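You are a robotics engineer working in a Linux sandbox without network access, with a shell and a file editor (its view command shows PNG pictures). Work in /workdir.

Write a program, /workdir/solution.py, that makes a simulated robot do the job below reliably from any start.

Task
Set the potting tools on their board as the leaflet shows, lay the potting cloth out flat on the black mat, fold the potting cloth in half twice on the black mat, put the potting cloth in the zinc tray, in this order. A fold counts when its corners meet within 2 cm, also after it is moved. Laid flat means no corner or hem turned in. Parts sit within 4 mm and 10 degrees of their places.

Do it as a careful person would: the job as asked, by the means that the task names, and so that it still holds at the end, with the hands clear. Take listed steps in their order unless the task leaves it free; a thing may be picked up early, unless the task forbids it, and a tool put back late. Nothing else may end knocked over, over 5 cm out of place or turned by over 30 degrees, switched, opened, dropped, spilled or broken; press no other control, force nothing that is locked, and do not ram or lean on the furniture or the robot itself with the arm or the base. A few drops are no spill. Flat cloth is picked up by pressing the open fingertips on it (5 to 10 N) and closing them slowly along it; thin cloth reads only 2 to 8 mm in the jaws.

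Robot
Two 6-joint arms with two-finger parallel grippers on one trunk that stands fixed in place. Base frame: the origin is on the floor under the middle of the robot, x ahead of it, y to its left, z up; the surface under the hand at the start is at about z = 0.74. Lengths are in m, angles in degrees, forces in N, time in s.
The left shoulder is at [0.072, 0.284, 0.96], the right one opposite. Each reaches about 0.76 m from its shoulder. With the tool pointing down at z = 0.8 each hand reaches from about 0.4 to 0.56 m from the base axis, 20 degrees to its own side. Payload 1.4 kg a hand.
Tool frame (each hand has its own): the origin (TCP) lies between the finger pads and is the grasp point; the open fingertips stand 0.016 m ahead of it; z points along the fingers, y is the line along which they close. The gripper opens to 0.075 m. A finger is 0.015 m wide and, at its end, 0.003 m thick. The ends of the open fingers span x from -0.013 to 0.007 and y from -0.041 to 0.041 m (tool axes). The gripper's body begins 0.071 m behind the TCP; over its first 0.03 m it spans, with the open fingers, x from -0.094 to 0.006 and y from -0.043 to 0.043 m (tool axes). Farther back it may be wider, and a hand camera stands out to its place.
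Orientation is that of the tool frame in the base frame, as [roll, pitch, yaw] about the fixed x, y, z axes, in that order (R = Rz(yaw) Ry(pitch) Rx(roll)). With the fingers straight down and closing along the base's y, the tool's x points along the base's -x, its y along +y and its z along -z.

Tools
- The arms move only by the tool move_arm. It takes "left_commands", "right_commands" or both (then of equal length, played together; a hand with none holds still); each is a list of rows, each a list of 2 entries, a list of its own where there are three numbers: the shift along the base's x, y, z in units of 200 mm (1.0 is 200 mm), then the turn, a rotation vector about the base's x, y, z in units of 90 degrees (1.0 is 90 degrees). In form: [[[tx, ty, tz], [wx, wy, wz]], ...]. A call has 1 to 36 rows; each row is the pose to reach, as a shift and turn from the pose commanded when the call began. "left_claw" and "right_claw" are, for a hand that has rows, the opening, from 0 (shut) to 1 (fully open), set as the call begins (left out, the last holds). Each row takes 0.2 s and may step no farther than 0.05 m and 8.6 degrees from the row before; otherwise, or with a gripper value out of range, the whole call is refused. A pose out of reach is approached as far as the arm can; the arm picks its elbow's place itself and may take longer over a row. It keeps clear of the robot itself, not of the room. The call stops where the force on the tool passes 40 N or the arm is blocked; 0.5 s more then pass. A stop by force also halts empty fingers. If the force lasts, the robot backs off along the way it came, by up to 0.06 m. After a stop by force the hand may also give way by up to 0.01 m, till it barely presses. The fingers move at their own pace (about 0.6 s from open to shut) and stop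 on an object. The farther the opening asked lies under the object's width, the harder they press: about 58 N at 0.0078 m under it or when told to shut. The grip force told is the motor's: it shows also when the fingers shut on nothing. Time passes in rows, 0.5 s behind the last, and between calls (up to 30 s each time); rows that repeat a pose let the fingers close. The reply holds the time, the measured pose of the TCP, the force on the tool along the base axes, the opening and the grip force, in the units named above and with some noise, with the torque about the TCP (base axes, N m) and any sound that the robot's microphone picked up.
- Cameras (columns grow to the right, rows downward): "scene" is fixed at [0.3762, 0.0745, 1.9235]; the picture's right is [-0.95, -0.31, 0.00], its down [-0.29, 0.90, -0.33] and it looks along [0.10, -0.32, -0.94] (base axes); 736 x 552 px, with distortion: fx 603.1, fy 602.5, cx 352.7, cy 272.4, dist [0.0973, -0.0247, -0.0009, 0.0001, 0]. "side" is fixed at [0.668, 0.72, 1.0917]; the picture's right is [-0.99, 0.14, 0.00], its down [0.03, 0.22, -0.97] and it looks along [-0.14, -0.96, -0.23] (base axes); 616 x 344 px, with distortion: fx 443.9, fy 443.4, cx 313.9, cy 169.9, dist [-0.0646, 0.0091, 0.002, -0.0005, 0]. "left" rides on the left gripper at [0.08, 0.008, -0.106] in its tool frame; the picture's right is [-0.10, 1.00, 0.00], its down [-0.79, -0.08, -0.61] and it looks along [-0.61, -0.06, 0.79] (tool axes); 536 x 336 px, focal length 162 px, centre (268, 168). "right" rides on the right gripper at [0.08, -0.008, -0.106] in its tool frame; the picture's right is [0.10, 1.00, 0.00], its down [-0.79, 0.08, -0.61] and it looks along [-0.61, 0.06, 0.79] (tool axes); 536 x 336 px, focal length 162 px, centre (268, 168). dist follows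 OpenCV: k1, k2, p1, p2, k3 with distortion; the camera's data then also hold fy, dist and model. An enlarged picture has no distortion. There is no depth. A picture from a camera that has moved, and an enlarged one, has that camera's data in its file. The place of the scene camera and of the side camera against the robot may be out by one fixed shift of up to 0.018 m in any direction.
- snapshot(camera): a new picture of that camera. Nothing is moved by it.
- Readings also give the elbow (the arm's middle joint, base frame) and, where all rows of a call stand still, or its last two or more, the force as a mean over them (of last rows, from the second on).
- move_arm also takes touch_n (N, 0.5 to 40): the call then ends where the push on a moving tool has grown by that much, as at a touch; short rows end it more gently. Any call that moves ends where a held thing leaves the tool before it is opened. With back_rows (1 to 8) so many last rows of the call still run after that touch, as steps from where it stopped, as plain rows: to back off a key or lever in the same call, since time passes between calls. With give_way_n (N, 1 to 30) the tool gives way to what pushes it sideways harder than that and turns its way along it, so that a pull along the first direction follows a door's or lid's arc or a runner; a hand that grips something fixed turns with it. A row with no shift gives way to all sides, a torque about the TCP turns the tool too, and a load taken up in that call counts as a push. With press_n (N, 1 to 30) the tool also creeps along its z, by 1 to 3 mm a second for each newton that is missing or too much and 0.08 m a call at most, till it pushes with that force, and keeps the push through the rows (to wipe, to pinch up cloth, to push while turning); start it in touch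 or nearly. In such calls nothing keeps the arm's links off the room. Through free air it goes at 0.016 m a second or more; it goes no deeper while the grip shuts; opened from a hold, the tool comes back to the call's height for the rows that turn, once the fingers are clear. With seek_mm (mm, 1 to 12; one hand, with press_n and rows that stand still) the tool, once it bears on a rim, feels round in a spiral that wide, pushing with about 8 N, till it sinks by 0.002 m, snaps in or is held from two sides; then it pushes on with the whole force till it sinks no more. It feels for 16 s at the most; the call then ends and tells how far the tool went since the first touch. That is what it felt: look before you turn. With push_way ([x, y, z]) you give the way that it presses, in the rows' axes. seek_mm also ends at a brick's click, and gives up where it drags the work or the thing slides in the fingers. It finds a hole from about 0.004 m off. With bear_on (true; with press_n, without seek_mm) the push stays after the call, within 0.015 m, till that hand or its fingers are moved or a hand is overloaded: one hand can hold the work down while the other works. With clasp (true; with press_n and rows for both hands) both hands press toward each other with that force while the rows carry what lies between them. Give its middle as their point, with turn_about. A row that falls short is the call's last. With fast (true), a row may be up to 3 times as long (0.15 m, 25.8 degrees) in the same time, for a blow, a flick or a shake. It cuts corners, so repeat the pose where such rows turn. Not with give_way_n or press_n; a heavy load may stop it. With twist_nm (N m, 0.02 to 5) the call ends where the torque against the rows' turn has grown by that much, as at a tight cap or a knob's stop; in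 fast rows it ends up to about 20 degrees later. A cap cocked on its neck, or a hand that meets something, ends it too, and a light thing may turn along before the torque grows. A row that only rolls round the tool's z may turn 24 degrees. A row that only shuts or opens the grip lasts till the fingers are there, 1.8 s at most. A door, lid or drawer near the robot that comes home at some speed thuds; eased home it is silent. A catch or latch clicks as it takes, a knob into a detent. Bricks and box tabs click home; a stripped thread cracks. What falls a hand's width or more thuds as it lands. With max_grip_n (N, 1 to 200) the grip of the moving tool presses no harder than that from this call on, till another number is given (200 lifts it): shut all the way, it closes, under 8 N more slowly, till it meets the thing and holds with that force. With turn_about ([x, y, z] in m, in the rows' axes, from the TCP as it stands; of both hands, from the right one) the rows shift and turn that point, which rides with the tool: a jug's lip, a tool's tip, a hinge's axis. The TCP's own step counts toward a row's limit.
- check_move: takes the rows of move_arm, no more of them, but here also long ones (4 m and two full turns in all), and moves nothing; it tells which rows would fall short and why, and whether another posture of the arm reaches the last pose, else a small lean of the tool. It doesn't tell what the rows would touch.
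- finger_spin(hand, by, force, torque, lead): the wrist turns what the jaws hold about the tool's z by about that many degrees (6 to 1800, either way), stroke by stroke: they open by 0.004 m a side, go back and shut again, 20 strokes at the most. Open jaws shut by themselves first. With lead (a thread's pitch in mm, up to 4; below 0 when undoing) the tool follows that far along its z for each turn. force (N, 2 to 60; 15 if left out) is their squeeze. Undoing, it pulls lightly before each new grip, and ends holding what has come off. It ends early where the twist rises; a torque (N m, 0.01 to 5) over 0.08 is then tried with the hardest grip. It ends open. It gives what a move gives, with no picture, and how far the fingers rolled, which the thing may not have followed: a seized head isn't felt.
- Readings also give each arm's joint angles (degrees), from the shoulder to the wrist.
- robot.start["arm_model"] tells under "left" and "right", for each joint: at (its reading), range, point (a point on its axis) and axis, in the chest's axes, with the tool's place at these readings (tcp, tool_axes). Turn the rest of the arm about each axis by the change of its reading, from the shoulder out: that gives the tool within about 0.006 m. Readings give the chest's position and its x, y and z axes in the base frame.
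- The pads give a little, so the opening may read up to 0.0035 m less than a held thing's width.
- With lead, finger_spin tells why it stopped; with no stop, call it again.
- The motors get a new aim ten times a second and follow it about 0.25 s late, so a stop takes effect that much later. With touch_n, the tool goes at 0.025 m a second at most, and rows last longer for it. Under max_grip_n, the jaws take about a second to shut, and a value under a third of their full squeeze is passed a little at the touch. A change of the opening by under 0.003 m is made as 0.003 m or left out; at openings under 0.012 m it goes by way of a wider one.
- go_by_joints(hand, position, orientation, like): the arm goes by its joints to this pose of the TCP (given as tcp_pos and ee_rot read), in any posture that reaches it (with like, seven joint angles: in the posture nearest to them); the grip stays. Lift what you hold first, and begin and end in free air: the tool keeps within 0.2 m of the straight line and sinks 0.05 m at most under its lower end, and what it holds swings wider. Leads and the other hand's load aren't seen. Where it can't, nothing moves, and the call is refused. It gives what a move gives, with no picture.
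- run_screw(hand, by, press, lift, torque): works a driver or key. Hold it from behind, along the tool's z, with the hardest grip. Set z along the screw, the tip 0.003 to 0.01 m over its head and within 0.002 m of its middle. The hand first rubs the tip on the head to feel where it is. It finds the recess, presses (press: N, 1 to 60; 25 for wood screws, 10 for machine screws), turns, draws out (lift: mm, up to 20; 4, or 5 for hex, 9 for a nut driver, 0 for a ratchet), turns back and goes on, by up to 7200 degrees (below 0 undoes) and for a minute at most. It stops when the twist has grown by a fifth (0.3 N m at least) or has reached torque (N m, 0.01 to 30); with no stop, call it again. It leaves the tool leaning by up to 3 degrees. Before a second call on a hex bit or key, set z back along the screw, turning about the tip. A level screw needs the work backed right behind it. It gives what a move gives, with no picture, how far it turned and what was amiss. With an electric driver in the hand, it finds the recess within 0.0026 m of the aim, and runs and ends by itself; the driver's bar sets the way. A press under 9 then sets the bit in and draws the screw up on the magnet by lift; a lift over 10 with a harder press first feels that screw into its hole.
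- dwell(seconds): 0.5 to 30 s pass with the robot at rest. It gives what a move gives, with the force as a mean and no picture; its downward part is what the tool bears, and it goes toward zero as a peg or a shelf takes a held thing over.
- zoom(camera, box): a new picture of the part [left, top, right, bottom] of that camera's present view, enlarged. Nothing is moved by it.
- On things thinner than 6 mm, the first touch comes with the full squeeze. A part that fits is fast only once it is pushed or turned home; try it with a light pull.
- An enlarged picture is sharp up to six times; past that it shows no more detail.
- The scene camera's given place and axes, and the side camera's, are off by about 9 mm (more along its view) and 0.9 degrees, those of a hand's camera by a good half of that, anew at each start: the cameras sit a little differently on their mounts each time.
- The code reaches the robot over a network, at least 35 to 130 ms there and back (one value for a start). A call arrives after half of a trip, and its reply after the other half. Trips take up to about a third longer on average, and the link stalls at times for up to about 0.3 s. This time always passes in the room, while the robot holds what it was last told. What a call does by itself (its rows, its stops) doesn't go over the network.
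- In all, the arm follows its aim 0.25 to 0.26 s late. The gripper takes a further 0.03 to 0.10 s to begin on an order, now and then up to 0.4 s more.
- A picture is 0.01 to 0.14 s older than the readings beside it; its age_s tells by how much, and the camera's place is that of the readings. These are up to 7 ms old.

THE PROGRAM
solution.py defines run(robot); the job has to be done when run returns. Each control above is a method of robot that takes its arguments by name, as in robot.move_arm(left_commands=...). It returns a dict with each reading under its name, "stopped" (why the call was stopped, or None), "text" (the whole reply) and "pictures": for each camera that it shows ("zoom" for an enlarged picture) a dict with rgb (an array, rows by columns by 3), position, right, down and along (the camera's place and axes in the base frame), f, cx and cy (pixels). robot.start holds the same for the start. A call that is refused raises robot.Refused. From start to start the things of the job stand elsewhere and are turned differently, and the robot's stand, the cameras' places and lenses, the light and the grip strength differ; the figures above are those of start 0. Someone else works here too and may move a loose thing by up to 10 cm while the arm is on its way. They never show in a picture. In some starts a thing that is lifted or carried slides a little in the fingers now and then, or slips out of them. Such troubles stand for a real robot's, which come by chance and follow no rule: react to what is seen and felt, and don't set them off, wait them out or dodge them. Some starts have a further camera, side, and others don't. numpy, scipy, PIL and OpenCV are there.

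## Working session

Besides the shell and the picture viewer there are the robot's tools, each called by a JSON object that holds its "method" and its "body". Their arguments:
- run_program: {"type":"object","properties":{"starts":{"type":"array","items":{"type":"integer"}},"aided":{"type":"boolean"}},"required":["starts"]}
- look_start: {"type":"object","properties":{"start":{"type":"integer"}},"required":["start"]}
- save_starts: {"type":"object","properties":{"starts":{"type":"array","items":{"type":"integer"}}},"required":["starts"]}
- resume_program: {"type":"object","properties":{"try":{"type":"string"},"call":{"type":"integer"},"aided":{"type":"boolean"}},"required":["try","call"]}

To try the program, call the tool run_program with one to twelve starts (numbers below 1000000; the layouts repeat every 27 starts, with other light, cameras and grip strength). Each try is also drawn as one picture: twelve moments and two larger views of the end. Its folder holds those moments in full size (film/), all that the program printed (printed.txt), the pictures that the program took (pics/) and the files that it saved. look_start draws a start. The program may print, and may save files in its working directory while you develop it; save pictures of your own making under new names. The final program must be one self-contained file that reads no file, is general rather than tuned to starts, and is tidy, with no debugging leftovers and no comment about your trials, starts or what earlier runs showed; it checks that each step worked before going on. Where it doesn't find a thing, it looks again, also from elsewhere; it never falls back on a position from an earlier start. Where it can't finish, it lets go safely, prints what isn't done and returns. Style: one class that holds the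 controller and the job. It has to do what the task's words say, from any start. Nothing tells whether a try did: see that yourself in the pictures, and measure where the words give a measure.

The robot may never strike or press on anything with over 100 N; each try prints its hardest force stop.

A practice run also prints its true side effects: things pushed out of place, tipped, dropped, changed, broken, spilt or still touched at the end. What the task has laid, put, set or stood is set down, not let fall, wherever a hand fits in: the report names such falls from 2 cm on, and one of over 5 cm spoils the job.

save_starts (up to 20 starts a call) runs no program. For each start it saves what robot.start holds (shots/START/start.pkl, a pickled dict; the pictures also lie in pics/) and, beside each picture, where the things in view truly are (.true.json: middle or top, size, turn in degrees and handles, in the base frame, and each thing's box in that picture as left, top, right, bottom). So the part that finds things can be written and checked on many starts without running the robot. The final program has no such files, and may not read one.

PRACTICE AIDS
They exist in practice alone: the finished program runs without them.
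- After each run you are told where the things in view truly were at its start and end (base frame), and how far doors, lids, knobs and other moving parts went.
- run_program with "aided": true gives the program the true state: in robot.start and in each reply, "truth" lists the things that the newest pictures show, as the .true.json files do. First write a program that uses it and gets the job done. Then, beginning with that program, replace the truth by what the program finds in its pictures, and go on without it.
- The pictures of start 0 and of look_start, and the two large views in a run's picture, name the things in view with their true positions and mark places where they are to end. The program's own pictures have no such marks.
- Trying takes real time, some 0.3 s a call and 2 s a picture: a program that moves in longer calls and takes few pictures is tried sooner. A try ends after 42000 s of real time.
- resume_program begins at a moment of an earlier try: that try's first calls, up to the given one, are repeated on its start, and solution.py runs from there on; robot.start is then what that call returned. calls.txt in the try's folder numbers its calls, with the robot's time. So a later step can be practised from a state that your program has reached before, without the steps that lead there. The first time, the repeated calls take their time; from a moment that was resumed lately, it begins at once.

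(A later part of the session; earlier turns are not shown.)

```bash
cd /workdir && sed -n 58,135p tmp/src_ctx14/e_cloth_vision.py; sed -n 205,352p tmp/src_ctx14/p_cloth.py
```

```text
              unknown=cv2.dilate(unknown.astype(np.float32), np.ones((9, 9), np.uint8)))
    view.corners = outline_corners(view)
    return view


def stripe_match(view, tip, sides, size=0.046):
    """How well the stripes by a corner run as they do at one of the cloth's own corners, and that corner's insets."""
    ticks = np.arange(0.003, size, 0.0015)
    grid = tip + ticks[:, None, None] * sides[0] + ticks[None, :, None] * sides[1]
    inside = plan_sample(view, view.depth, grid) > 0.002
    if inside.mean() < 0.5:
        return 0.0, (0, 0)
    red = plan_sample(view, view.red, grid)[inside]
    red = unit(np.minimum(red, np.percentile(red, 92)) - np.minimum(red, np.percentile(red, 92)).mean())
    phases = np.add.outer(STRIPE_INSETS, np.linspace(-0.004, 0.004, 5)).ravel()
    off = (ticks - phases[:, None] + STRIPE_PERIOD / 2) % STRIPE_PERIOD - STRIPE_PERIOD / 2
    stripes = np.exp(-0.5 * (off / STRIPE_WIDTH) ** 2)
    models = np.maximum(stripes[:, None, :, None], stripes[None, :, None, :])[:, :, inside]
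    models = models - models.mean(2, keepdims=True)
    scores = models @ red / (np.linalg.norm(models, axis=2) + 1e-9)
    i, j = np.unravel_index(scores.argmax(), scores.shape)
    return float(scores[i, j]), (int(i >= 5), int(j >= 5))


def outline_corners(view):
    """The points of the outline that stick out, each rated as a corner of the cloth's own (0 to 1)."""
    P = view.outline
    ahead, behind = (np.roll(P, -s * 15, 0) - np.roll(P, -s * 2, 0) for s in (1, -1))
    opening = np.arctan2((across(ahead) * behind).sum(1), (ahead * behind).sum(1)) % (2 * math.pi)
    chord = np.linalg.norm(np.roll(P, -10, 0) - np.roll(P, 10, 0), axis=1) + (opening > 2.5)
    corners = []
    for i in np.flatnonzero((chord == ndimage.minimum_filter1d(chord, 17, mode="wrap")) & (opening < 2.4)):
        lines, bend = [], 0.0
        for s in (1, -1):
            arc = P[(i + s * np.arange(3, 20)) % len(P)]
            _, spread, axes = np.linalg.svd(arc - arc.mean(0))
            lines.append((arc.mean(0), axes[0] * np.sign(axes[0] @ (arc[-1] - arc[0]))))
            bend = max(bend, spread[1] / math.sqrt(len(arc)))
        (a, u), (b, v) = lines
        angle = math.atan2(across(u) @ v, u @ v) % (2 * math.pi)
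        tip = a + u * (across(v) @ (b - a)) / (across(v) @ u) if 0.5 < angle < 2.5 else P[i]
        blunt = float(np.linalg.norm(P - tip, axis=1).min())
        tip = tip if blunt < 0.008 else P[i]
        stripes, insets = stripe_match(view, tip, (u, v)) if 0.9 < angle < 2.2 else (0.0, (0, 0))
        own = (np.clip((stripes - 0.3) / 0.35, 0, 1) * np.clip(1.5 - abs(angle - math.pi / 2) / 0.4, 0, 1)
               * np.clip(1.6 - blunt / 0.006, 0, 1) * np.clip(1.6 - bend / 0.002, 0.2, 1))
        if not plan_sample(view, view.unknown, P[None, i:i + 1])[0, 0]:
            corners.append(NS(tip=tip, sides=(u, v), angle=angle, insets=insets, own=float(own), index=i, stripes=stripes, blunt=blunt, bend=bend))
    return corners


def grip_by_corner(view, corner, along, gap, play=0.5):
    """The place next to a corner where both fingertips, closing about along a heading, stand on the cloth."""
    places = corner.tip + box_grid((0, 0), (0.07, 0.07), 0.002)[:, :2]
    best = None
    for off in np.linspace(-play, play, 5):
        u = direction(along + off)
        prints = np.array([a * (gap / 2 + 0.0015) * u + b * across(u) for a in (-1, 1) for b in (-0.006, 0.006)])
        margin = plan_sample(view, view.depth, places[:, None] + prints).min(1)
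        cost = np.linalg.norm(places - corner.tip, axis=1) + 20 * np.maximum(0.005 - margin, 0) + 0.025 * abs(off)
        if best is None or cost.min() < best.cost:
            best = NS(point=places[cost.argmin()], along=along + off, cost=float(cost.min()))
    return best


def hem_between(view, a, b):
    """Whether the outline runs nearly straight from one corner to the other."""
    count, u = len(view.outline), unit(b.tip - a.tip)
    for start, end in ((a.index, b.index), (b.index, a.index)):
        arc = view.outline[(start + np.arange((end - start) % count + 1)) % count]
        if np.abs((arc - a.tip) @ across(u)).max() < 0.03:
            return True
    return False


def hem_corners(view):
    """Where the lines along the four sides of a roughly oblong outline meet, anticlockwise."""
    P = view.outline
                self.follow(plans, 0.03, free=False)
                return option
        return None

    # ------------------------------------------------------------ spreading the cloth

    def choose_grips(self, view, trailing, rng, noise):
        """The two points of the outline that are most worth holding, each with its hand."""
        def worth(c):
            out = c.tip - view.middle
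            return (c.own + 0.25 * np.clip((2.0 - c.angle) / 0.5, 0, 1) + 1.5 * norm(out) + rng.normal(0, noise)
                    + (0.3 * np.clip(unit(out) @ trailing, -0.5, 0.5) if trailing is not None else 0))

        rated = [(worth(c), c) for c in view.corners]
        pairs = []
        for (worth_a, a), (worth_b, b) in itertools.permutations(rated, 2):
            span = a.tip - b.tip
            length = norm(span)
            score = worth_a + worth_b - 8 * max(0.2 - length, 0) - 0.35 * (1 - span[1] / length)
            if view.share > 0.35:
                score += 0.6 * (0.28 < length < 0.41 and hem_between(view, a, b)) - 1.2 * (length > 0.42)
            if span[1] > -0.3 * length and length > 0.1:
                pairs.append((score, {"left": a, "right": b}))
        best = None
        for score, pair in sorted(pairs, key=lambda p: -p[0])[:10]:
            if best is not None and score < best[0]:
                break
            grips = {h: self.corner_grip(h, view, pair[h], pair[OTHER[h]].tip) for h in HANDS}
            score -= sum(0.15 * g.effort + 8 * max(g.cost - 0.04, 0) for g in grips.values())
            if max(g.effort for g in grips.values()) < 50 and (best is None or score > best[0]):
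                if self.arms_apart({h: grips[h].pose[None] for h in HANDS}, PINCH_GAP).min() > 0.025:
                    best = (score, grips)

    def corner_grip(self, hand, view, corner, toward):
        """A pinch at a corner that closes along the hem leading toward another place."""
        other = unit(toward - corner.tip)
        along = max(corner.sides, key=lambda s: s @ other) if corner.angle > 1.1 else unit(sum(corner.sides))
        best = None
        for k, way in enumerate([along, unit(sum(corner.sides)), across(along)]):
            grip = grip_by_corner(view, corner, heading(way), PINCH_GAP, 0.0 if corner.own > 0.5 and k != 1 else 0.5)
            grip.pose, grip.effort = self.pinch_pose(hand, grip.point, grip.along, PINCH_GAP)
            grip.effort += 1.5 * k
            best = grip if best is None or grip.effort < best.effort else best
            if best.effort < 1.5:
                break
        best.corner, best.toward, best.axes = corner, toward, best.pose[:3, :3]
        return best

    def take_corner(self, hand, grip):
        """Looks at a corner once more and pinches it; gives the grip that holds, or None."""
        for attempt in range(3):
            view = self.look_at_cloth("scene", grip.corner.tip, 0.12)
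            seen = [c for c in (view.corners if view else []) if norm(c.tip - grip.corner.tip) < 0.045]
            if not seen:
                self.travel(hand, shifted(grip.pose, 0.1 * UP), PINCH_GAP)
                view = self.look_at_cloth(hand, grip.corner.tip, 0.1)
                seen = [c for c in (view.corners if view else []) if norm(c.tip - grip.corner.tip) < 0.045]
                log('   hand cam', hand, len(seen))  # DEV
            if seen:
                corner = min(seen, key=lambda c: norm(c.tip - grip.corner.tip) - 0.015 * c.own)
                again = self.corner_grip(hand, view, corner, grip.toward)
                log('   moved', hand, np.round((again.point - grip.point) * 1e3), 'own %.1f' % corner.own)  # DEV
                grip = again if again.effort < 50 else grip
            inside = unit(sum(grip.corner.sides))
            T = shifted(grip.pose, np.r_[0.006 * attempt * inside, 0])
            self.travel(hand, shifted(T, 0.07 * UP), PINCH_GAP + 0.005 * attempt, still=0)
            if self.pinch({hand: T}, PINCH_GAP + 0.005 * attempt):
                return grip
            self.let_go([hand], PINCH_GAP)
        return None

    def single_grip(self, view, rng):
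        """A pinch for one hand at some place of the outline that it can reach."""
        marks = [NS(tip=p, sides=(unit(view.middle - p),) * 2, angle=0.0, own=0.0) for p in view.outline[rng.integers(len(view.outline), size=6)]]
        grips = [(h, self.corner_grip(h, view, c, view.middle)) for c in view.corners + marks for h in HANDS]
        hand, grip = min(grips, key=lambda g: 0.15 * g[1].effort - g[1].corner.own + rng.normal(0, 0.4))
        return {hand: grip} if grip.effort < 50 else None

    def lay_from_one_hand(self, hand, grip):
        """Draws the cloth over the mat with the one hand that holds it."""
        grip.inward = heading(self.mat[:2, 3] - self.tip(hand)[:2])
        self.carry({hand: [np.r_[(self.tip(hand)[:2] + self.mat[:2, 3]) / 2, max(self.tip(hand)[2], MAT_Z + 0.25)]]})
        return self.lay_down(self.lay_options([hand], 0.0, [(0.0, 0.03), (0.34, 0.14)], 0.07), 0.36, {hand: grip})

    def lay_from_both_hands(self, view, held):
        """Lifts the cloth, draws it taut and lays it down, if it can with the side that lay up still up."""
        span, middle = held["left"].point - held["right"].point, (held["left"].point + held["right"].point) / 2
        body = (view.middle - middle) @ across(unit(span))
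        width = norm(self.tip("left") - self.tip("right"))
        first = self.lay_options(HANDS, 0.28, [(-0.01, 0.185), (0.35, 0.185)], 0.07)[0]
        line = first.ends["left"] - first.ends["right"]
        over = (first.ends["left"] + first.ends["right"]) / 2 - 0.18 * first.way
        up = {h: np.r_[self.tip(h)[:2] + 0.3 * (view.middle - middle), MAT_Z + 0.16] for h in HANDS}
        high = {h: np.r_[over + SIDE[h] * unit(line) * max(width, min(width + 0.04, 0.2)) / 2, MAT_Z + 0.41] for h in HANDS}
        swing = turn([0, 0, wrap(heading(line) - heading(span))])
        if not self.carry({h: [up[h], high[h]] for h in HANDS}, {h: [held[h].axes, swing @ held[h].axes] for h in HANDS}):
            log('   NO LIFT')  # DEV
            return None
        width = self.stretch(0.47)
        if not all(map(self.holds_cloth, HANDS)):
            return None
        dev_hang(self)  # DEV
        length = float(np.interp(width, [0.15, 0.25, 0.33, 0.40], [0.42, 0.355, 0.35, 0.27]))
        outline = [(-0.012, max(width / 2 + 0.04, 0.15)), (length, np.interp(width, [0.32, 0.38], [0.185, 0.02]))]
        options = sorted(self.lay_options(HANDS, width, outline, 0.07), key=lambda o: o.cost + 0.6 * (o.side * body < -0.05))
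        log('   flip', round(body, 3), options[0].side)  # DEV
        for side in (options[0].side, -options[0].side):
            for h in HANDS:
                held[h].inward = heading(span) + side * math.pi / 2
            laid = self.lay_down([o for o in options if o.side == side], length, held)
            if laid:
                return laid
        return None

    def put_down(self, gap=0.04):
        """Brings whatever cloth the hands still hold down to the mat, and lets go."""
        hands = [h for h in HANDS if self.gap(h) < 0.03 and np.abs(self.motor_angles(h) - PARKED).max() > 0.1]
        for _ in range(3):
            high = [h for h in hands if self.holds_cloth(h) and self.tip(h)[2] > MAT_Z + 0.03]
            if high:
                inward = self.mat[:2, 3] - np.mean([self.tip(h)[:2] for h in high], 0)
                log('   put down', high)  # DEV
                any(self.carry({h: [np.r_[self.tip(h)[:2] + s * inward, MAT_Z + 0.015]] for h in high}, free=False) for s in (0.7, 1.0, 0.3, 0.0))
        if hands:
            self.let_go(hands, gap)

    def spread_once(self, view, grips):
        """Takes the cloth by two corners, or by one, and lays it down anew; gives the way that its free side trails."""
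        held = {}
        for hand in sorted(grips, key=lambda h: -grips[h].corner.own):
            grip = self.take_corner(hand, grips[hand])
            if grip is not None:
                held[hand] = grip
                if len(held) == 1:
                    self.carry({hand: [self.tip(hand) + np.r_[0.02 * unit(grip.toward - grip.point), 0]]}, still=0)
        laid = self.lay_from_both_hands(view, held) if len(held) == 2 else None
        holding = [h for h in held if self.holds_cloth(h)]
        if len(holding) == 1 and (self.tip(holding[0])[2] > MAT_Z + 0.08 or view.share < 0.5 or len(grips) == 1):
            self.work_jaws([OTHER[holding[0]]], PINCH_GAP)
            self.park([OTHER[holding[0]]])
            laid = self.lay_from_one_hand(holding[0], held[holding[0]])
        self.put_down()
        return laid and -laid.way

    # ------------------------------------------------------------ smoothing the cloth

    def cloth_in_sight(self):
```

```bash
cd /workdir && head -14 runs/054*/dev.txt | cut -c1-220; diff src/q_fold.py tmp/src_ctx14/q_fold.py | cut -c1-200; grep -n "def waypoints" -A14 src/*.py | cut -c1-200; grep -n "def hinge_turns" -A8 src/*.py | cut -c1-200; cat vl.py; cat t70.py
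```

```text
restored /workdir/runs/045_start21/ck_719.pkl 0.000531662479035585
   board share 0.98 [-0.  0.]
STRIP 000_strip share 0.513 flaw 3 [378, 190, 381, 190] [2, 2, 2, 1] 4 facing -129 here 2.1/1.0 best 1.3/0.9 swing 40 by [ 0.004 -0.035] {'01': [-2, 3, 0], '23': [-1, -1, 10]}
   stroke left [ 64. 113.   0.] 27 [[2, 0, 5], [2, 0, 3], [72, 110, 3]]
   board share 0.98 [-0. -0.]
STRIP 001_strip share 0.514 flaw 1 [382, 192, 376, 189] [1, 1, 1, 1] 2 facing -105 here 1.8/0.8 best 1.3/0.9 swing 10 by [-0.059 -0.066] {'01': [-3, 1, 0], '23': [2, -1, 7]}
   fold: grip 74 mid [0.443 0.132] way 164 [ 0.8 -3.9  4.3] tilt [30, 30]
order [3, 2, 1, 0]
   shift left [-2.4  1.6] 0.98 known 0.62
   shift right [0.6 0.4] 0.97 known 0.84
open hand left
   pinch left lean 28 0.0045 [[3, 0, 6], [3, 1, 4], [0, 0, 4]]
   pinch right lean 24 0.0035 [[2, 2, 4], [2, 1, 3], [0, 2, 3]]
   lift s -101 z 15 [0, 0] [[-166 90 12] [-165 91 3] [166 93 9] [161 92 9]] MAX 9 [4.5, 3.5]
34,35c34,35
<     def plan_folds(self, grips, tilts, sequel):
<         """Ways to lift the cloth by its crease and lay it down with the fingers so tilted, best first."""
---
>     def plan_folds(self, grips, tilt, sequel):
>         """Ways to lift the cloth by its crease and lay it down, the fingers at last tilted toward it; best first."""
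39c39
<             lay = [lift_to(place.middle + place.way * (HALF_SIDE / 2 - RIDGE - back), MAT_Z + height + 0.003 * tilts[-1]) for back, height in FOLD_ROUTE]
---
>             lay = [lift_to(place.middle + place.way * (HALF_SIDE / 2 - RIDGE - back), MAT_Z + height + 0.003 * tilt) for back, height in FOLD_ROUTE]
41c41
<             turns = [turn(tilt * lift_to(across(place.way), 0.0)) for tilt in (0, *tilts)]
---
>             tilts = [np.eye(3)] * (len(route) - 2) + [turn(tilt * lift_to(across(place.way), 0.0))] * 2
43c43
<                                                    {h: [R @ grip.poses[h][:3, :3] for R in turns] for h in HANDS}, creased=True)
---
>                                                    {h: [R @ grip.poses[h][:3, :3] for R in tilts] for h in HANDS}, creased=True)
55c55
<         return self.plan_folds(self.crease_grips(view, squareness(view).corners, range(4), [HEM_INSET] * 4), FIRST_TILTS, lambda way: -0.2 * way @ self.to_tray())
---
>         return self.plan_folds(self.crease_grips(view, squareness(view).corners, range(4), [HEM_INSET] * 4), FOLD_TILT, lambda way: -0.2 * way @ self.to_tray())
58c58
<         return self.plan_folds(self.crease_grips(view, strip.corners, (0, 2), STRIP_INSETS), SECOND_TILTS, lambda way: -0.3 * unit(way + strip.facing) @ self.to_tray())
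---
>         return self.plan_folds(self.crease_grips(view, strip.corners, (0, 2), STRIP_INSETS), 0.0, lambda way: -0.3 * unit(way + strip.facing) @ self.to_tray())
69c69
<                 span = ((HALF_SIDE - sum(STRIP_INSETS)) / 2 - 0.004 * bool(places)) * facing
---
>                 span = (HALF_SIDE / 2 - HEM_INSET - 0.004 * bool(places)) * facing
src/d_space.py:83:def waypoints(corners, spacing):
src/d_space.py-84-    """The polylines of one or two hands (hands x corners x 3) cut up in step, and each cut's place among the corners."""
src/d_space.py-85-    corners = np.asarray(corners, float)
src/d_space.py-86-    parts, places = [], []
src/d_space.py-87-    for i in range(corners.shape[1] - 1):
src/d_space.py-88-        count = math.ceil(np.linalg.norm(corners[:, i + 1] - corners[:, i], axis=1).max() / spacing + 1e-6)
src/d_space.py-89-        s = (np.arange(count) + 1) / count
src/d_space.py-90-        parts.append(corners[:, i, None] * (1 - s[:, None]) + corners[:, i + 1, None] * s[:, None])
src/d_space.py-91-        places.append(i + s)
src/d_space.py-92-    return np.concatenate(parts, 1), np.concatenate(places)
src/d_space.py-93-
src/d_space.py-94-
src/d_space.py-95-def arms_crossing(places):
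src/d_space.py-96-    """A rough cost for hands at these places (n x 2 for each) that stand in the way of each other's arm."""
src/d_space.py-97-    cost = 0.0
src/d_space.py:64:def hinge_turns(hinge):
src/d_space.py-65-    """Turns of a tool that holds a crease: wide ones about the crease, and small ones about the other two axes."""
src/d_space.py-66-    y = np.array([0.0, 1.0, 0.0])
src/d_space.py-67-    return np.array([turn(tilt * hinge) @ turn(twist * y) @ turn(skew * np.cross(hinge, y)) for tilt in np.radians(np.arange(-60, 61, 7.5))
src/d_space.py-68-                     for twist in np.radians(np.arange(-24, 25, 8)) for skew in np.radians([-10, 0, 10])])
src/d_space.py-69-
src/d_space.py-70-
src/d_space.py-71-def crowding(apart):
src/d_space.py-72-    """The cost of bringing the two arms this near to each other."""
# montage of new-format v_ files: vv.py cols size files...
exec(open('dev.py').read())
import sys,pickle
from PIL import Image
def vload(f):
    d=pickle.load(open(f,'rb'));rgb=cv2.imdecode(d['rgb'],1);n=rgb.shape[0]
    unk=np.unpackbits(d['unk'])[:n*n].reshape(n,n)>0
    V=cloth_view(d['origin'],d['tones'].astype(np.float32),unk,d['origin']+n*PLAN_STEP/2)
    if V is None: V=NS(origin=d['origin'],share=0)
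    V.rgb=rgb;V.d=d;V.tones=d['tones'].astype(np.float32);V.off=d['mat'][:2,3]-np.array(d['tmat']['top'][:2]) if d['tmat'] else np.zeros(2)
    V.C=np.array(d['truth']['own_corners']) if d['truth'] else None
    return V
def job(ck):
    d=pickle.load(open(ck,'rb'));j=PottingJob.__new__(PottingJob);vars(j).update(d);j.reading={}
    for h in HANDS:
        T=tool_pose(h,PARKED);j.reading.update({h+'_tcp_pos':T[:3,3].tolist(),h+'_ee_rot':Rotation.from_matrix(T[:3,:3]).as_euler('xyz',degrees=True).tolist(),h+'_finger_gap':.06})
    return j
def log(*a): print(*a)
exec(open('vl.py').read())
import glob,time
def show(V,size,half=.27,marks=(),label=''):
    G=plan_points(V.middle,half);k=size/2/half;im=cv2.resize(plan_sample(V,V.rgb,G)[::-1],(size,size),interpolation=cv2.INTER_AREA);im=np.clip(im*(210/np.percentile(im,98)),0,255).astype(np.uint8)
    def px(p): q=(p[:2]-G[0,0])*k;return int(q[0]),int(size-q[1])
    S=edge_spots(V)
    for p,a,h,w in zip(S.edge,S.along,S.hem,S.worth): cv2.circle(im,px(p-.008*across(a)),2,(int(255*min(1,2-2*h)),int(255*min(1,2*h)),0),-1)
    for c in V.corners:
        if c.own>.3: cv2.circle(im,px(c.tip),int(10*c.own),(0,255,255),1)
    for n,p in enumerate(V.C): cv2.circle(im,px(p[:2]+V.off),3,(0,80,255),-1)
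    for p in marks: cv2.circle(im,px(p),7,(255,255,255),2)
    cv2.putText(im,label,(4,14),0,.45,(255,255,0));return im
def sheet(ims,cols):
    ims=ims+[0*ims[0]]*(-len(ims)%cols);Image.fromarray(np.vstack([np.hstack(ims[i:i+cols]) for i in range(0,len(ims),cols)])).save('tmp/m.png')
if __name__=='__main__':
    fs=[f for s,n in ((21,4),(24,3),(19,7),(10,8),(25,8),(31,4)) for f in sorted(glob.glob('runs/045_start%d/v_*_round.pkl'%s))[1:n]]
    t=time.time();sheet([show(vload(f),330,label=f[14:22]) for f in fs[:24]],6);print(time.time()-t)
```

```bash
cd /workdir && cat > seq.py <<'E'
import sys,re
for r in sys.argv[1:]:
    out=[]
    for l in open(r+'/dev.txt'):
        if l.startswith('ROUND'): m=re.search(r"share ([\d.]+) (\{.*?\}|None)",l);out.append('|'+m[1][1:]+'('+','.join(re.findall(r"'([\d.]+)",m[2]))+')')
        elif l.startswith('   stretch'): out.append('s'+l.split()[4][2:4])
        elif l.startswith('   flip'): a=l.split();out.append('F' if float(a[1])*int(a[2])<-.05 else '')
        elif l.startswith('SMOOTH'): out.append('~'+l.split()[5])
        elif l.startswith('CHECKPOINT'): out.append(' ['+l.split()[1]+' '+l.split()[5].split('.')[0]+']')
        elif 'NO LIFT' in l: out.append('X')
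    print(r[5:],''.join(out)[:int(__import__('os').environ.get('W',420))])
E
python seq.py runs/044_start* runs/045_start*
```

```text
044_start27  [cleared 130]
044_start30  [cleared 104]
044_start32  [cleared 115]
044_start37  [cleared 106]
045_start10  [items 743]|.19(0.9,0.0)s20|.48(0.6,0.0)s18|.49(0.1,0.0)s19|.53(0.4,0.0)s18|.64(0.9,1.0)s14|.60(1.0,1.0)s17|.59(0.8,0.4)s20|.74(1.0,0.0)s30|.78(0.8,0.8)s29|.81(0.8,0.0)s29|.77(0.9,0.1)s23|.77(1.0,0.0)s28|.78(0.9,1.0)s24|.79(0.9,0.2)s26|.76(0.1,1.0)s27~31~18~5~10~7~4 [flat 1852]~48~21~4 [flat 1936] [fold1 1985] [strip 2034] [fold2 2088]
045_start18  [items 994]|.18(0.1,0.1)s27|.55(1.0,1.0)s31|.70(1.0,0.0)s29|.83(0.3,1.0)s26|.85(1.0,0.0)s27|.72(1.0,1.0)s29~36~34~33~34~33~32~32|.98(1.0,1.0)s28~38~36~33~32~32~32~31~32|.00(1.0,1.0)s29~37~32~33~31~31~32~31|.00(1.0,0.5)s27~51~32~32~31~31~32~31|.00(1.0,0.8)s29~33~33~32~31~32~32|.00(0.8,0.7)s27~35~33~32~32~32~32~32|.00(0.7,1.0)s26~36~31~32~31~30~31~30|.00(1.0,0.7)s28~58~55~33~35~34~33~31~32~31~32~31|.00(1.0,0.5)s29~54~
045_start19  [items 878]|.19(0.8,0.0)s44|.58(1.0,0.9)s23|.58(0.3,0.6)s20|.58(0.4,0.8)s22|.77(0.3,1.0)s24|.68(0.0,1.0)s19|.66(1.0,1.0)s18|.42(0.0,0.7)s39|.44(1.0,0.5)s21|.64(1.0,0.0)s23|.49(0.7,0.2)s19|.83(0.8,0.8)s15|.21(0.0)|.26(0.1,1.0)s29|.47(0.0,0.8)s39|.49(0.3,0.6)s28~35~11~7~19~13~9~10~13|.97(1.0,1.0)s29~28~25~14~12~10~6~5 [flat 2387] [fold1 2437] [strip 2539] [fold2 2593]
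045_start21  [items 684]|.18(0.1,0.0)s20|.49(1.0,0.0)s23|.79(1.0,0.2)s22|.88(0.0,0.7)s30~22~8~8~8~6 [flat 1031] [fold1 1087] [strip 1133] [fold2 1181]
045_start24  [items 1010]|.15(1.0,0.2)s19|.36(1.0,0.0)s32|.84(1.0,1.0)s29~47~11~6 [flat 1280] [fold1 1334] [strip 1392] [fold2 1440]
045_start25  [items 1246]|.19(0.0,0.0)s13|.29(1.0,0.0)s18|.65(0.9,0.8)s46|.45(1.0,0.0)s18|.39(0.8,0.0)s26|.46(1.0,0.3)s26|.47(1.0,1.0)s29|.47(1.0,1.0)s31~50~10~8~14~8~6 [flat 2005] [fold1 2053] [strip 2099] [fold2 2150]
045_start29  [items 913]|.17(0.2,0.0)s37~53~45~49~49~46~44~44|.93(0.6,0.0)s23~65~40~31~17~16~16~16~15~13~15~15~14~14|.01(1.0,1.0)|.76(0.7,1.0)s30~54~17~15~16~16~16~16~16|.02(1.0,1.0)s25|.77(1.0,0.5)s29|.81(0.6,1.0)s22|.82(1.0,0.6)s25|.79(0.2,0.7)s22|.80(0.0,0.5)s26|.84(1.0,0.9)s24|.76(0.7,1.0)s30~60~59~60~51~55~57~55~54~55|.90(0.4,0.0)s26|.86(0.7,0.9)s27|.87(1.0,1.0)s29|.79(0.4,0.6)s20|.82(1.0,0.7)s28|.83(1.0,0.7)s27~46~16~13~8~
045_start31  [items 1190]|.19(0.0)|.26(0.9,0.0)s19|.26(0.6,1.0)s33|.36(0.0,1.0)s31|.79(0.5,1.0)s18|.64(1.0,0.0)s30~41~39~31~10~14~10~10~13~12~13~10 [flat 1859]~11~13~11~11~13~9~12~10~9~12~11|.01(0.9,1.0)s29~38~14~8~10~12~7 [flat 2264]~7~7~6 [flat 2329]~7 [flat 2353]~6 [flat 2378]~7 [flat 2402]~6 [flat 2426]~6 [flat 2450]~6 [flat 2475]~6 [flat 2499]~6 [flat 2524]~7 [flat 2548]~7 [flat 2572]~6 [flat 2597]~7 [flat 2621]~6 [flat 264
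```

```bash
cd /workdir && cat t85.py | head -20; python t85.py 6 320 $(ls runs/045_start10/v_*_round.pkl | sed -n 4,15p) $(ls runs/045_start19/v_*_round.pkl | sed -n 2,13p)
```

```text
exec(open('t70.py').read().split("if __name__")[0])
ims=[]
for f in sys.argv[3:]:
    V=vload(f);ims.append(show(V,int(sys.argv[2]),marks=V.d.get('marks',()),label=f.split('start')[1][:-4].replace('v_','')))
sheet(ims,int(sys.argv[1]))
```

View /workdir/tmp/m.png

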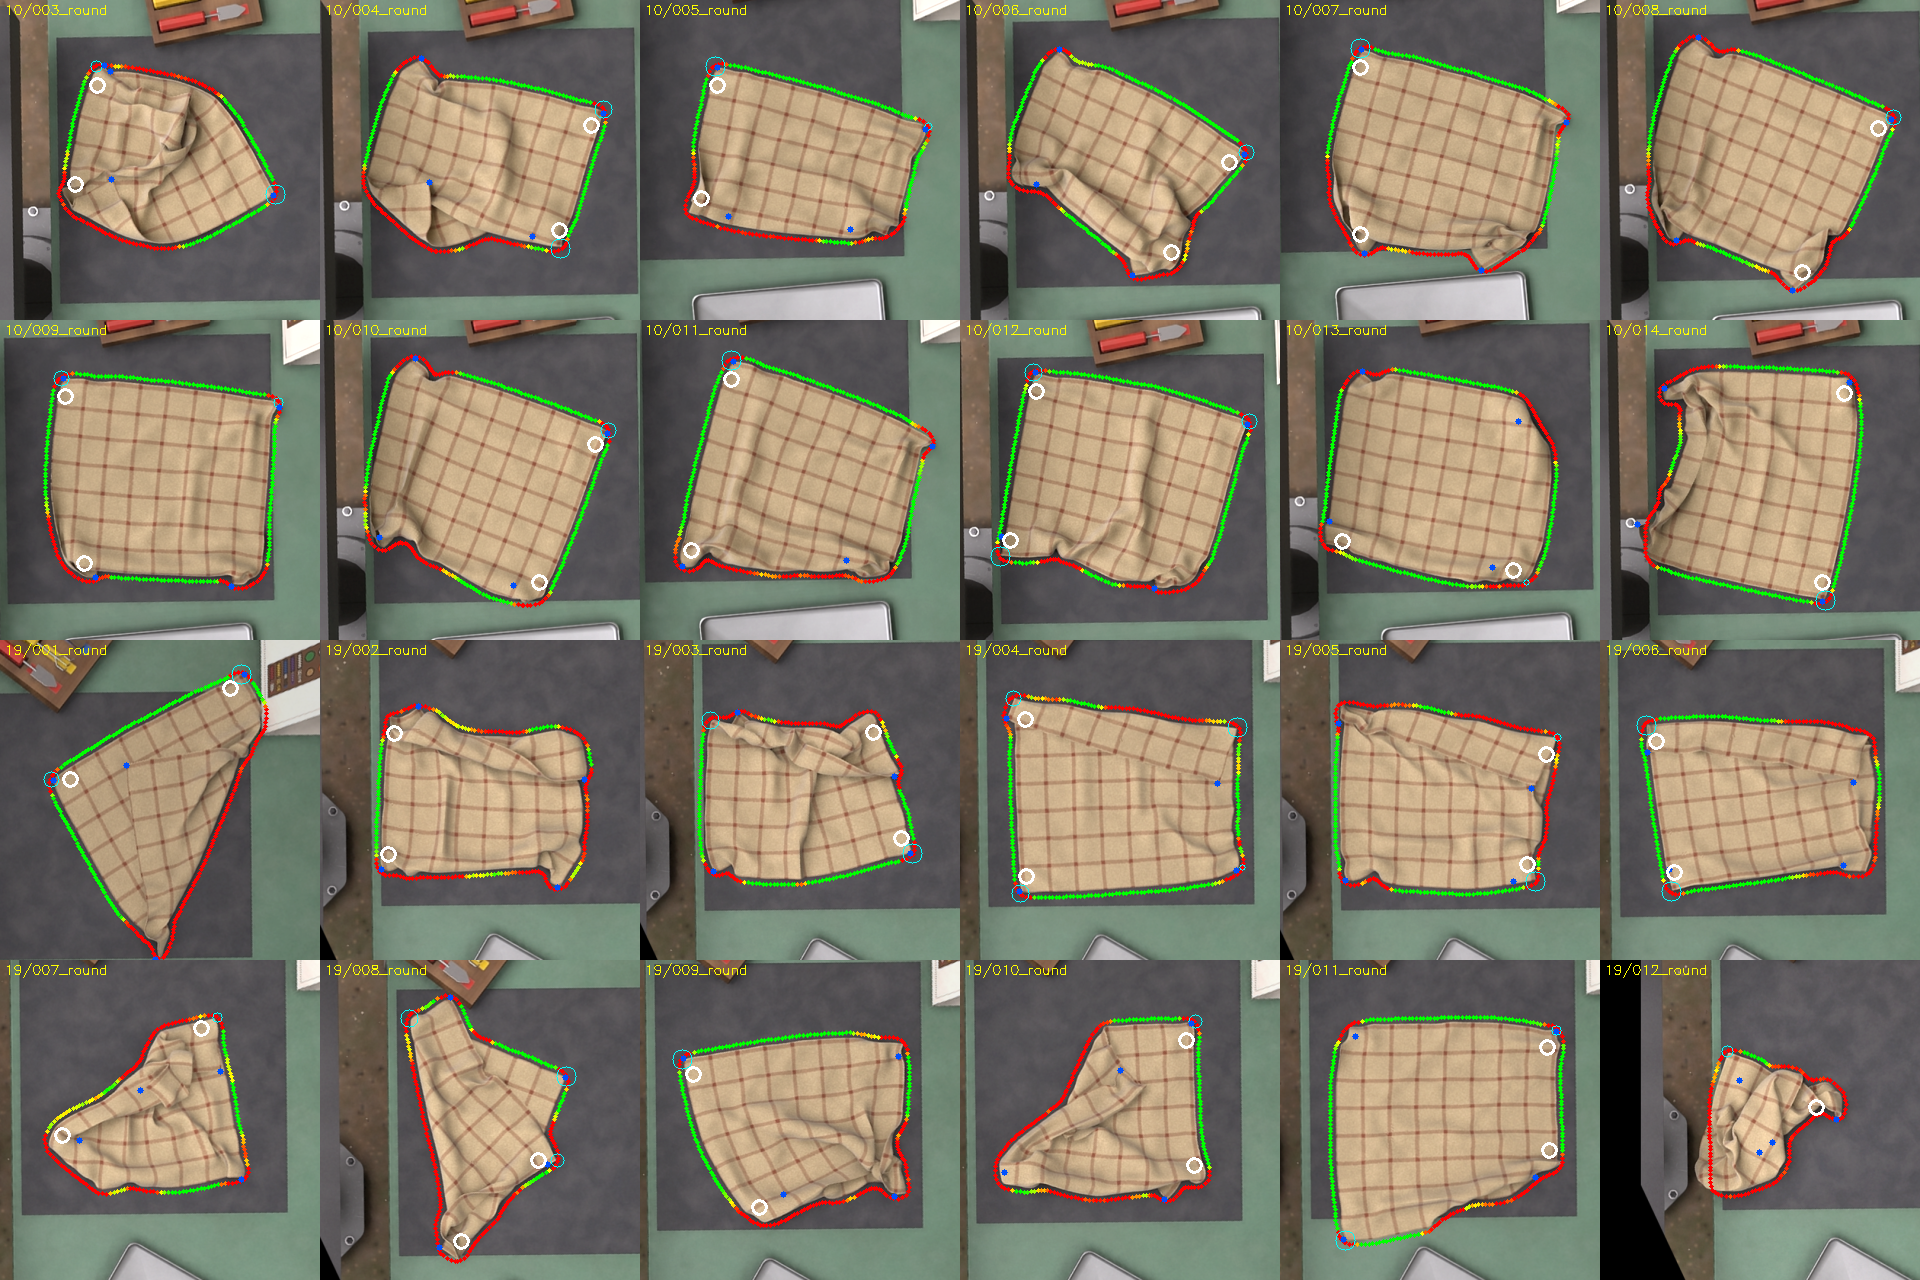

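```bash
cd /workdir && python seq.py runs/050_start*; ls runs/0{35,44,45,50}*/v_*_round.pkl 2>/dev/null | wc -l
```

```text
050_start17  [begin 116]|.19(0.0)|.29(1.0)|.32(1.0,1.0)s18|.37(0.0)|.35(1.0,1.0)s38|.61(1.0,1.0)s22~68~68~65~49~48~49~49~19~22~21~21~21~21|.01(1.0,1.0)s18|.71(1.0,1.0)s32|.49(1.0,1.0)s21|.31(1.0,1.0)s38|.28(1.0,0.0)s19|.34(1.0)|.28(1.0,0.0)s29|.64(1.0,1.0)
050_start18  [begin 83]|.17(0.0)|.18(0.0)|.26(0.0,1.0)s20|.57(1.0,1.0)s32|.75(1.0,1.0)s16|.66(1.0,1.0)s19|.41(1.0,1.0)s23|.77(1.0,1.0)s20|.84(1.0,1.0)s16|.75(1.0,1.0)s18|.71(1.0,1.0)s19|.38(0.5)|.34(0.7,0.9)s34|.37(1.0,1.0)s19
050_start21  [begin 92]|.18(0.8)|.35(0.0,0.0)|.28(0.0,1.0)|.15(0.0)|.27(1.0,0.0)s33|.50(1.0,1.0)s18|.74(1.0,1.0)s28|.63(1.0,1.0)s18|.71(1.0,1.0)s15|.46(1.0,0.6)s18|.47(0.6,1.0)s17|.33(1.0,0.2)s20|.47(1.0,0.9)
050_start24  [begin 108]|.15(0.0)|.33(1.0,1.0)s12|.43(1.0,1.0)s36|.54(1.0,1.0)s35|.79(1.0,1.0)s18|.54(1.0,1.0)s23|.72(1.0,1.0)s38|.62(1.0,1.0)s18|.74(1.0,1.0)s18|.65(0.9,1.0)s19|.31(1.0,1.0)s29|.61(1.0,1.0)s18|.69(1.0,1.0)s13|.60(1.0,1.0)s20
209
```

```bash
cd /workdir && cp -r src tmp/src_ctx17 && cat > /tmp/e1.py <<'E'
exec(open('ed.py').read())
f='src/e_cloth_vision.py'
between(f,'def tucked_corners','def edge_spots','')
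between(f,'    risks = [(c.tip','def hem_corners','''    seen = plan_sample(view, view.unknown, smooth[None])[0] == 0
    by_corners = np.array([max(c.own, 0.5 * c.pointed) * np.interp(np.linalg.norm(points - c.tip, axis=1), *CORNER_WORTH) for c in view.corners] + [0 * hem])
    worth = hem + by_corners.max(0) + by_corners.min(0) - 100 * np.maximum(0.009 - footing, 0) - 3 * ~seen
    return NS(edge=smooth, points=points, along=along, hem=hem * seen, worth=worth)


def opposite_hems(spots):
    """For each two spots, how surely they lie on opposite hems, and how surely a third hem runs close by from one to the other (0 to 1)."""
    first, count, span = np.arange(len(spots.hem))[:, None], len(spots.hem), spots.points - spots.points[:, None]
    length, steps, flaws = np.linalg.norm(span, axis=2) + 1e-9, (first.T - first) % count, np.cumsum(np.tile(1 - spots.hem, 2))
    facing = spots.hem[:, None] * np.interp((across(spots.along)[:, None] * span).sum(2) / length, [0.0, 0.7, 0.93], [0, 0.3, 1])
    close_by = (np.interp(SPOT_STEP * (flaws[first + steps] - flaws[first]), [0.1, 0.3], [1, 0])
                * np.interp(SPOT_STEP * steps - length, [0.12, 0.26], [1, 0]))
    return facing * facing.T * np.interp(length, [0.2, 0.32, 0.37, 0.41], [0.3, 1, 1, 0]), np.maximum(close_by, close_by.T)


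''')
between(f,'# A pinch leaves a lasting','HALF_SIDE, FOLD_DRAG','''# What a pinch is worth at so much from a corner. It leaves a lasting crease, which curls a corner that is too near.
CORNER_WORTH = ((0.03, 0.044, 0.052, 0.06, 0.11), (-2.0, 0.0, 1.0, 0.8, 0.0))
''')
f='src/p_cloth.py'
between(f,'    def pinch_pose(','    def work_jaws','''    def pinch_pair(self, points, along, gap, play=0.0):
        """Poses for both hands to pinch at their points side by side, and their cost."""
        (A, a), (B, b) = (self.pinch_options(h, points[h], along[h], gap, play) for h in HANDS)
        i, k = np.unravel_index(np.argsort(a[:, None] + b, axis=None)[:1300], (len(a), len(b)))
        cost = a[i] + b[k]
        if cost[0] < 50:
            cost += 2 * crowding(self.arms_apart({"left": A[i], "right": B[k]}, gap))
        return {"left": A[i[cost.argmin()]], "right": B[k[cost.argmin()]]}, float(cost.min())

''')
between(f,'    def edge_grip(','    def take_edge','''    def choose_grips(self, view, trailing, rng, noise, both=True):
        """The two spots of the outline that are most worth holding, each with its hand; or else one spot."""
        def grips_at(ks, poses):
            return {h: NS(point=spots.points[k], along=spots.along[k], hem=spots.hem[k], pose=poses[h]) for h, k in ks.items()}

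        def options(hand, k):
            return self.pinch_options(hand, spots.points[k], heading(spots.along[k]), PINCH_GAP)

        spots = edge_spots(view)
        count, span, (opposite, close_by) = len(spots.hem), spots.points[:, None] - spots.points, opposite_hems(spots)
        worth = spots.worth + ndimage.gaussian_filter1d(rng.normal(0, 5 * noise, count), 7, mode="wrap")
        worth += 0 if trailing is None else np.clip(3 * (spots.points - view.middle) @ trailing, -0.25, 0.1)
        worth = {h: worth - 0.15 * np.repeat([options(h, (k + 1) % count)[1].min() for k in range(0, count, 3)], 3)[:count] for h in HANDS}
        length = np.linalg.norm(span, axis=2) + 1e-9
        score = (worth["left"][:, None] + worth["right"] + opposite * (1.5 + 1.5 * close_by) + np.interp(length, *SPAN_WORTH)
                 + np.interp(span[..., 1] / length, [-0.5, -0.3, 1.0], [-50, -0.6, 0]))
        best = NS(score=-1.5, grips=None)
        for _ in range(25 * both):
            i, k = np.unravel_index(score.argmax(), score.shape)
            if score[i, k] < best.score:
                break
            pair = {"left": i, "right": k}
            poses, cost = self.pinch_pair({h: spots.points[pair[h]] for h in HANDS}, {h: heading(spots.along[pair[h]]) for h in HANDS}, PINCH_GAP, 0.2)
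            crowded = 0.3 * crowding(self.arms_apart({h: poses[h][None] for h in HANDS}, PINCH_GAP))[0]
            if cost < 50 and score[i, k] - crowded > best.score:
                best = NS(score=score[i, k] - crowded, grips=grips_at(pair, poses))
                best.text = 'score %.2f worth %.1f %.1f opp %.1f close %.1f len %.3f dir %d cost %.1f crowd %.1f' % (score[i, k], spots.worth[i], spots.worth[k], opposite[i, k], close_by[i, k], length[i, k], np.degrees(heading(span[i, k])), cost, crowded)  # DEV
            score[np.ix_(length[i] < 0.025, length[k] < 0.025)] = -math.inf
        if best.grips:
            log('   pair', best.text)  # DEV
            return best.grips
        hand = max(HANDS, key=lambda h: worth[h].max())
        poses, costs = options(hand, worth[hand].argmax())
        return grips_at({hand: worth[hand].argmax()}, {hand: poses[costs.argmin()]}) if costs.min() < 50 else None

    def grip_anew(self, hand, grip, camera):
        """The grip at about the same place as a camera shows the cloth now, or None."""
        view = self.look_at_cloth(camera, grip.point, 0.13)
        if view is None:
            return None
        spots = edge_spots(view)
        off = np.linalg.norm(spots.points - grip.point, axis=1)
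        k = np.argmax(spots.worth - (off / 0.03) ** 2 + spots.along @ grip.along)
        T, cost = self.pinch_options(hand, spots.points[k], heading(spots.along[k]), PINCH_GAP)
        cost += (3 * (3 - (T[:, :3, :3] * grip.pose[:3, :3]).sum((1, 2)))
                 + 2 * crowding(self.arms_apart({hand: T, OTHER[hand]: self.where(OTHER[hand])[None]}, PINCH_GAP)))
        log('   moved', hand, camera, np.round((spots.points[k] - grip.point) * 1e3), 'hem %.1f worth %.1f cost %.1f' % (spots.hem[k], spots.worth[k], cost.min()))  # DEV
        if off[k] > 0.045 or spots.worth[k] < -1.5 or cost.min() >= 50:
            return None
        return NS(point=spots.points[k], along=spots.along[k], hem=spots.hem[k], pose=T[cost.argmin()])

''')
s=open(f).read().replace('grips[h].axes','grips[h].pose[:3, :3]').replace('held[h].axes','held[h].pose[:3, :3]').replace('grip.inside','across(grip.along)');open(f,'w').write(s)
sub('src/q_fold.py','self.pinch_pair({"left": left, "right": right}, heading(across(u)), FOLD_GAP)','self.pinch_pair({"left": left, "right": right}, dict.fromkeys(HANDS, heading(across(u))), FOLD_GAP)')
sub('src/q_fold.py','middles[k] - s * span}, heading(across(facing)), FOLD_GAP)','middles[k] - s * span}, dict.fromkeys(HANDS, heading(across(facing))), FOLD_GAP)')
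sub('src/e_cloth_vision.py','HALF_SIDE, FOLD_DRAG','''# What two pinches are worth that lie so far apart.
SPAN_WORTH = ((0.1, 0.11, 0.17, 0.3, 0.38, 0.43), (-50, -0.3, 0.4, 0.75, 0.75, -0.5))
HALF_SIDE, FOLD_DRAG''')
E
python /tmp/e1.py; grep -n "def crowding" -A4 src/d_space.py; grep -n "pinch_pose\|arms_crossing" src/*.py exp/?lib.py | cut -c1-150; python t72.py "[(10,range(3,15)),(19,range(1,13))]"
```

```text
71:def crowding(apart):
72-    """The cost of bringing the two arms this near to each other."""
73-    return 30 * np.maximum(0.045 - apart, 0) + 100 * (apart < 0.012)
74-
75-
src/d_space.py:95:def arms_crossing(places):
exp/clib.py:26:        T,c=j.pinch_pose(h,p,heading(u),gap,.1);ok=j.pinch(h,T,gap)
exp/clib.py:46:    o={h:j.pinch_pose(h,p[:2],along,gap) for h in HANDS};h=min(o,key=lambda h:o[h][1]+norm(p[:2]-SHOULDER[h][:2]));return h,o[h][0],o[h
exp/clib.py:55:        T,c=j.pinch_pose(h,p,along,gap,.05);log(h,'cost',c);j.travel(h,shifted(T,.06*UP),gap,still=0)
10 3 0.5s [54, 131]    pair score 3.93 worth 1.5 1.0 opp 0.6 close 0.0 len 0.280 dir 130 cost 1.0 crowd 0.0
10 4 0.6s [51, 8]    pair score 4.74 worth 1.9 1.6 opp 0.3 close 1.0 len 0.212 dir 72 cost 0.5 crowd 0.0
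10 5 0.5s [43, 119]    pair score 4.69 worth 1.4 1.0 opp 1.0 close 0.4 len 0.337 dir -2 cost 3.5 crowd 0.1
10 6 0.5s [50, 70]    pair score 4.15 worth 1.8 1.1 opp 0.5 close 0.1 len 0.231 dir 42 cost 0.2 crowd 0.0
10 7 0.6s [49, 59]    pair score 4.04 worth 1.9 0.8 opp 0.4 close 0.1 len 0.282 dir 92 cost 0.0 crowd 0.0
10 8 0.6s [48, 107]    pair score 4.84 worth 1.8 1.0 opp 0.9 close 0.1 len 0.300 dir 48 cost 0.0 crowd 0.0
10 9 0.6s [48, 41]    pair score 5.12 worth 1.7 1.1 opp 0.9 close 0.3 len 0.297 dir 98 cost 0.0 crowd 0.0
10 10 0.6s [52, 7]    pair score 6.21 worth 1.8 1.2 opp 0.8 close 1.0 len 0.293 dir 67 cost 0.0 crowd 0.0
10 11 0.7s [81, 75]    pair score 4.15 worth 1.2 1.3 opp 1.0 close 0.0 len 0.354 dir 10 cost 0.5 crowd 0.0
10 12 0.6s [50, 52]    pair score 6.68 worth 1.9 1.9 opp 0.8 close 0.9 len 0.279 dir 78 cost 0.0 crowd 0.0
10 13 0.6s [16, 71]    pair score 5.04 worth 1.3 1.3 opp 1.0 close 0.6 len 0.331 dir 170 cost 3.5 crowd 0.1
10 14 0.6s [52, 51]    pair score 6.70 worth 1.3 1.9 opp 1.0 close 0.8 len 0.342 dir 83 cost 0.0 crowd 0.0
19 1 0.5s [47, 53]    pair score 6.57 worth 1.6 1.8 opp 1.0 close 1.0 len 0.344 dir 30 cost 2.2 crowd 0.0
19 2 0.6s [31, 57]    pair score 4.27 worth 0.9 1.4 opp 1.0 close 0.0 len 0.338 dir 21 cost 0.5 crowd 0.0
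19 3 0.6s [51, 49]    pair score 5.82 worth 1.3 2.0 opp 0.9 close 0.6 len 0.309 dir -175 cost 2.3 crowd 0.0
19 4 0.6s [48, 60]    pair score 5.95 worth 2.0 1.3 opp 1.0 close 0.7 len 0.335 dir -172 cost 2.6 crowd 0.1
19 5 0.7s [38, 18]    pair score 4.53 worth 1.3 1.9 opp 0.3 close 0.5 len 0.343 dir 138 cost 0.0 crowd 0.0
19 6 0.6s [65, 51]    pair score 5.96 worth 1.9 2.0 opp 0.6 close 0.8 len 0.246 dir 97 cost 0.0 crowd 0.0
19 7 0.5s [43, 45]    pair score 3.41 worth 1.6 1.5 opp 0.0 close 0.9 len 0.209 dir 92 cost 1.3 crowd 0.0
19 8 0.7s [30, 36]    pair score 5.18 worth 1.5 1.6 opp 0.8 close 0.2 len 0.298 dir 118 cost 1.2 crowd 0.0
19 9 0.6s [28, 53]    pair score 6.11 worth 1.3 1.9 opp 1.0 close 0.8 len 0.337 dir 4 cost 1.9 crowd 0.0
19 10 0.5s [45, 50]    pair score 3.87 worth 1.7 0.8 opp 0.4 close 0.3 len 0.252 dir 80 cost 0.2 crowd 0.0
19 11 0.7s [44, 54]    pair score 6.55 worth 1.1 2.0 opp 1.0 close 0.8 len 0.331 dir 87 cost 0.0 crowd 0.0
19 12 0.5s [26, 58]    pair score 2.06 worth 1.6 0.0 opp 0.0 close 0.1 len 0.182 dir 81 cost 0.4 crowd 0.0
```

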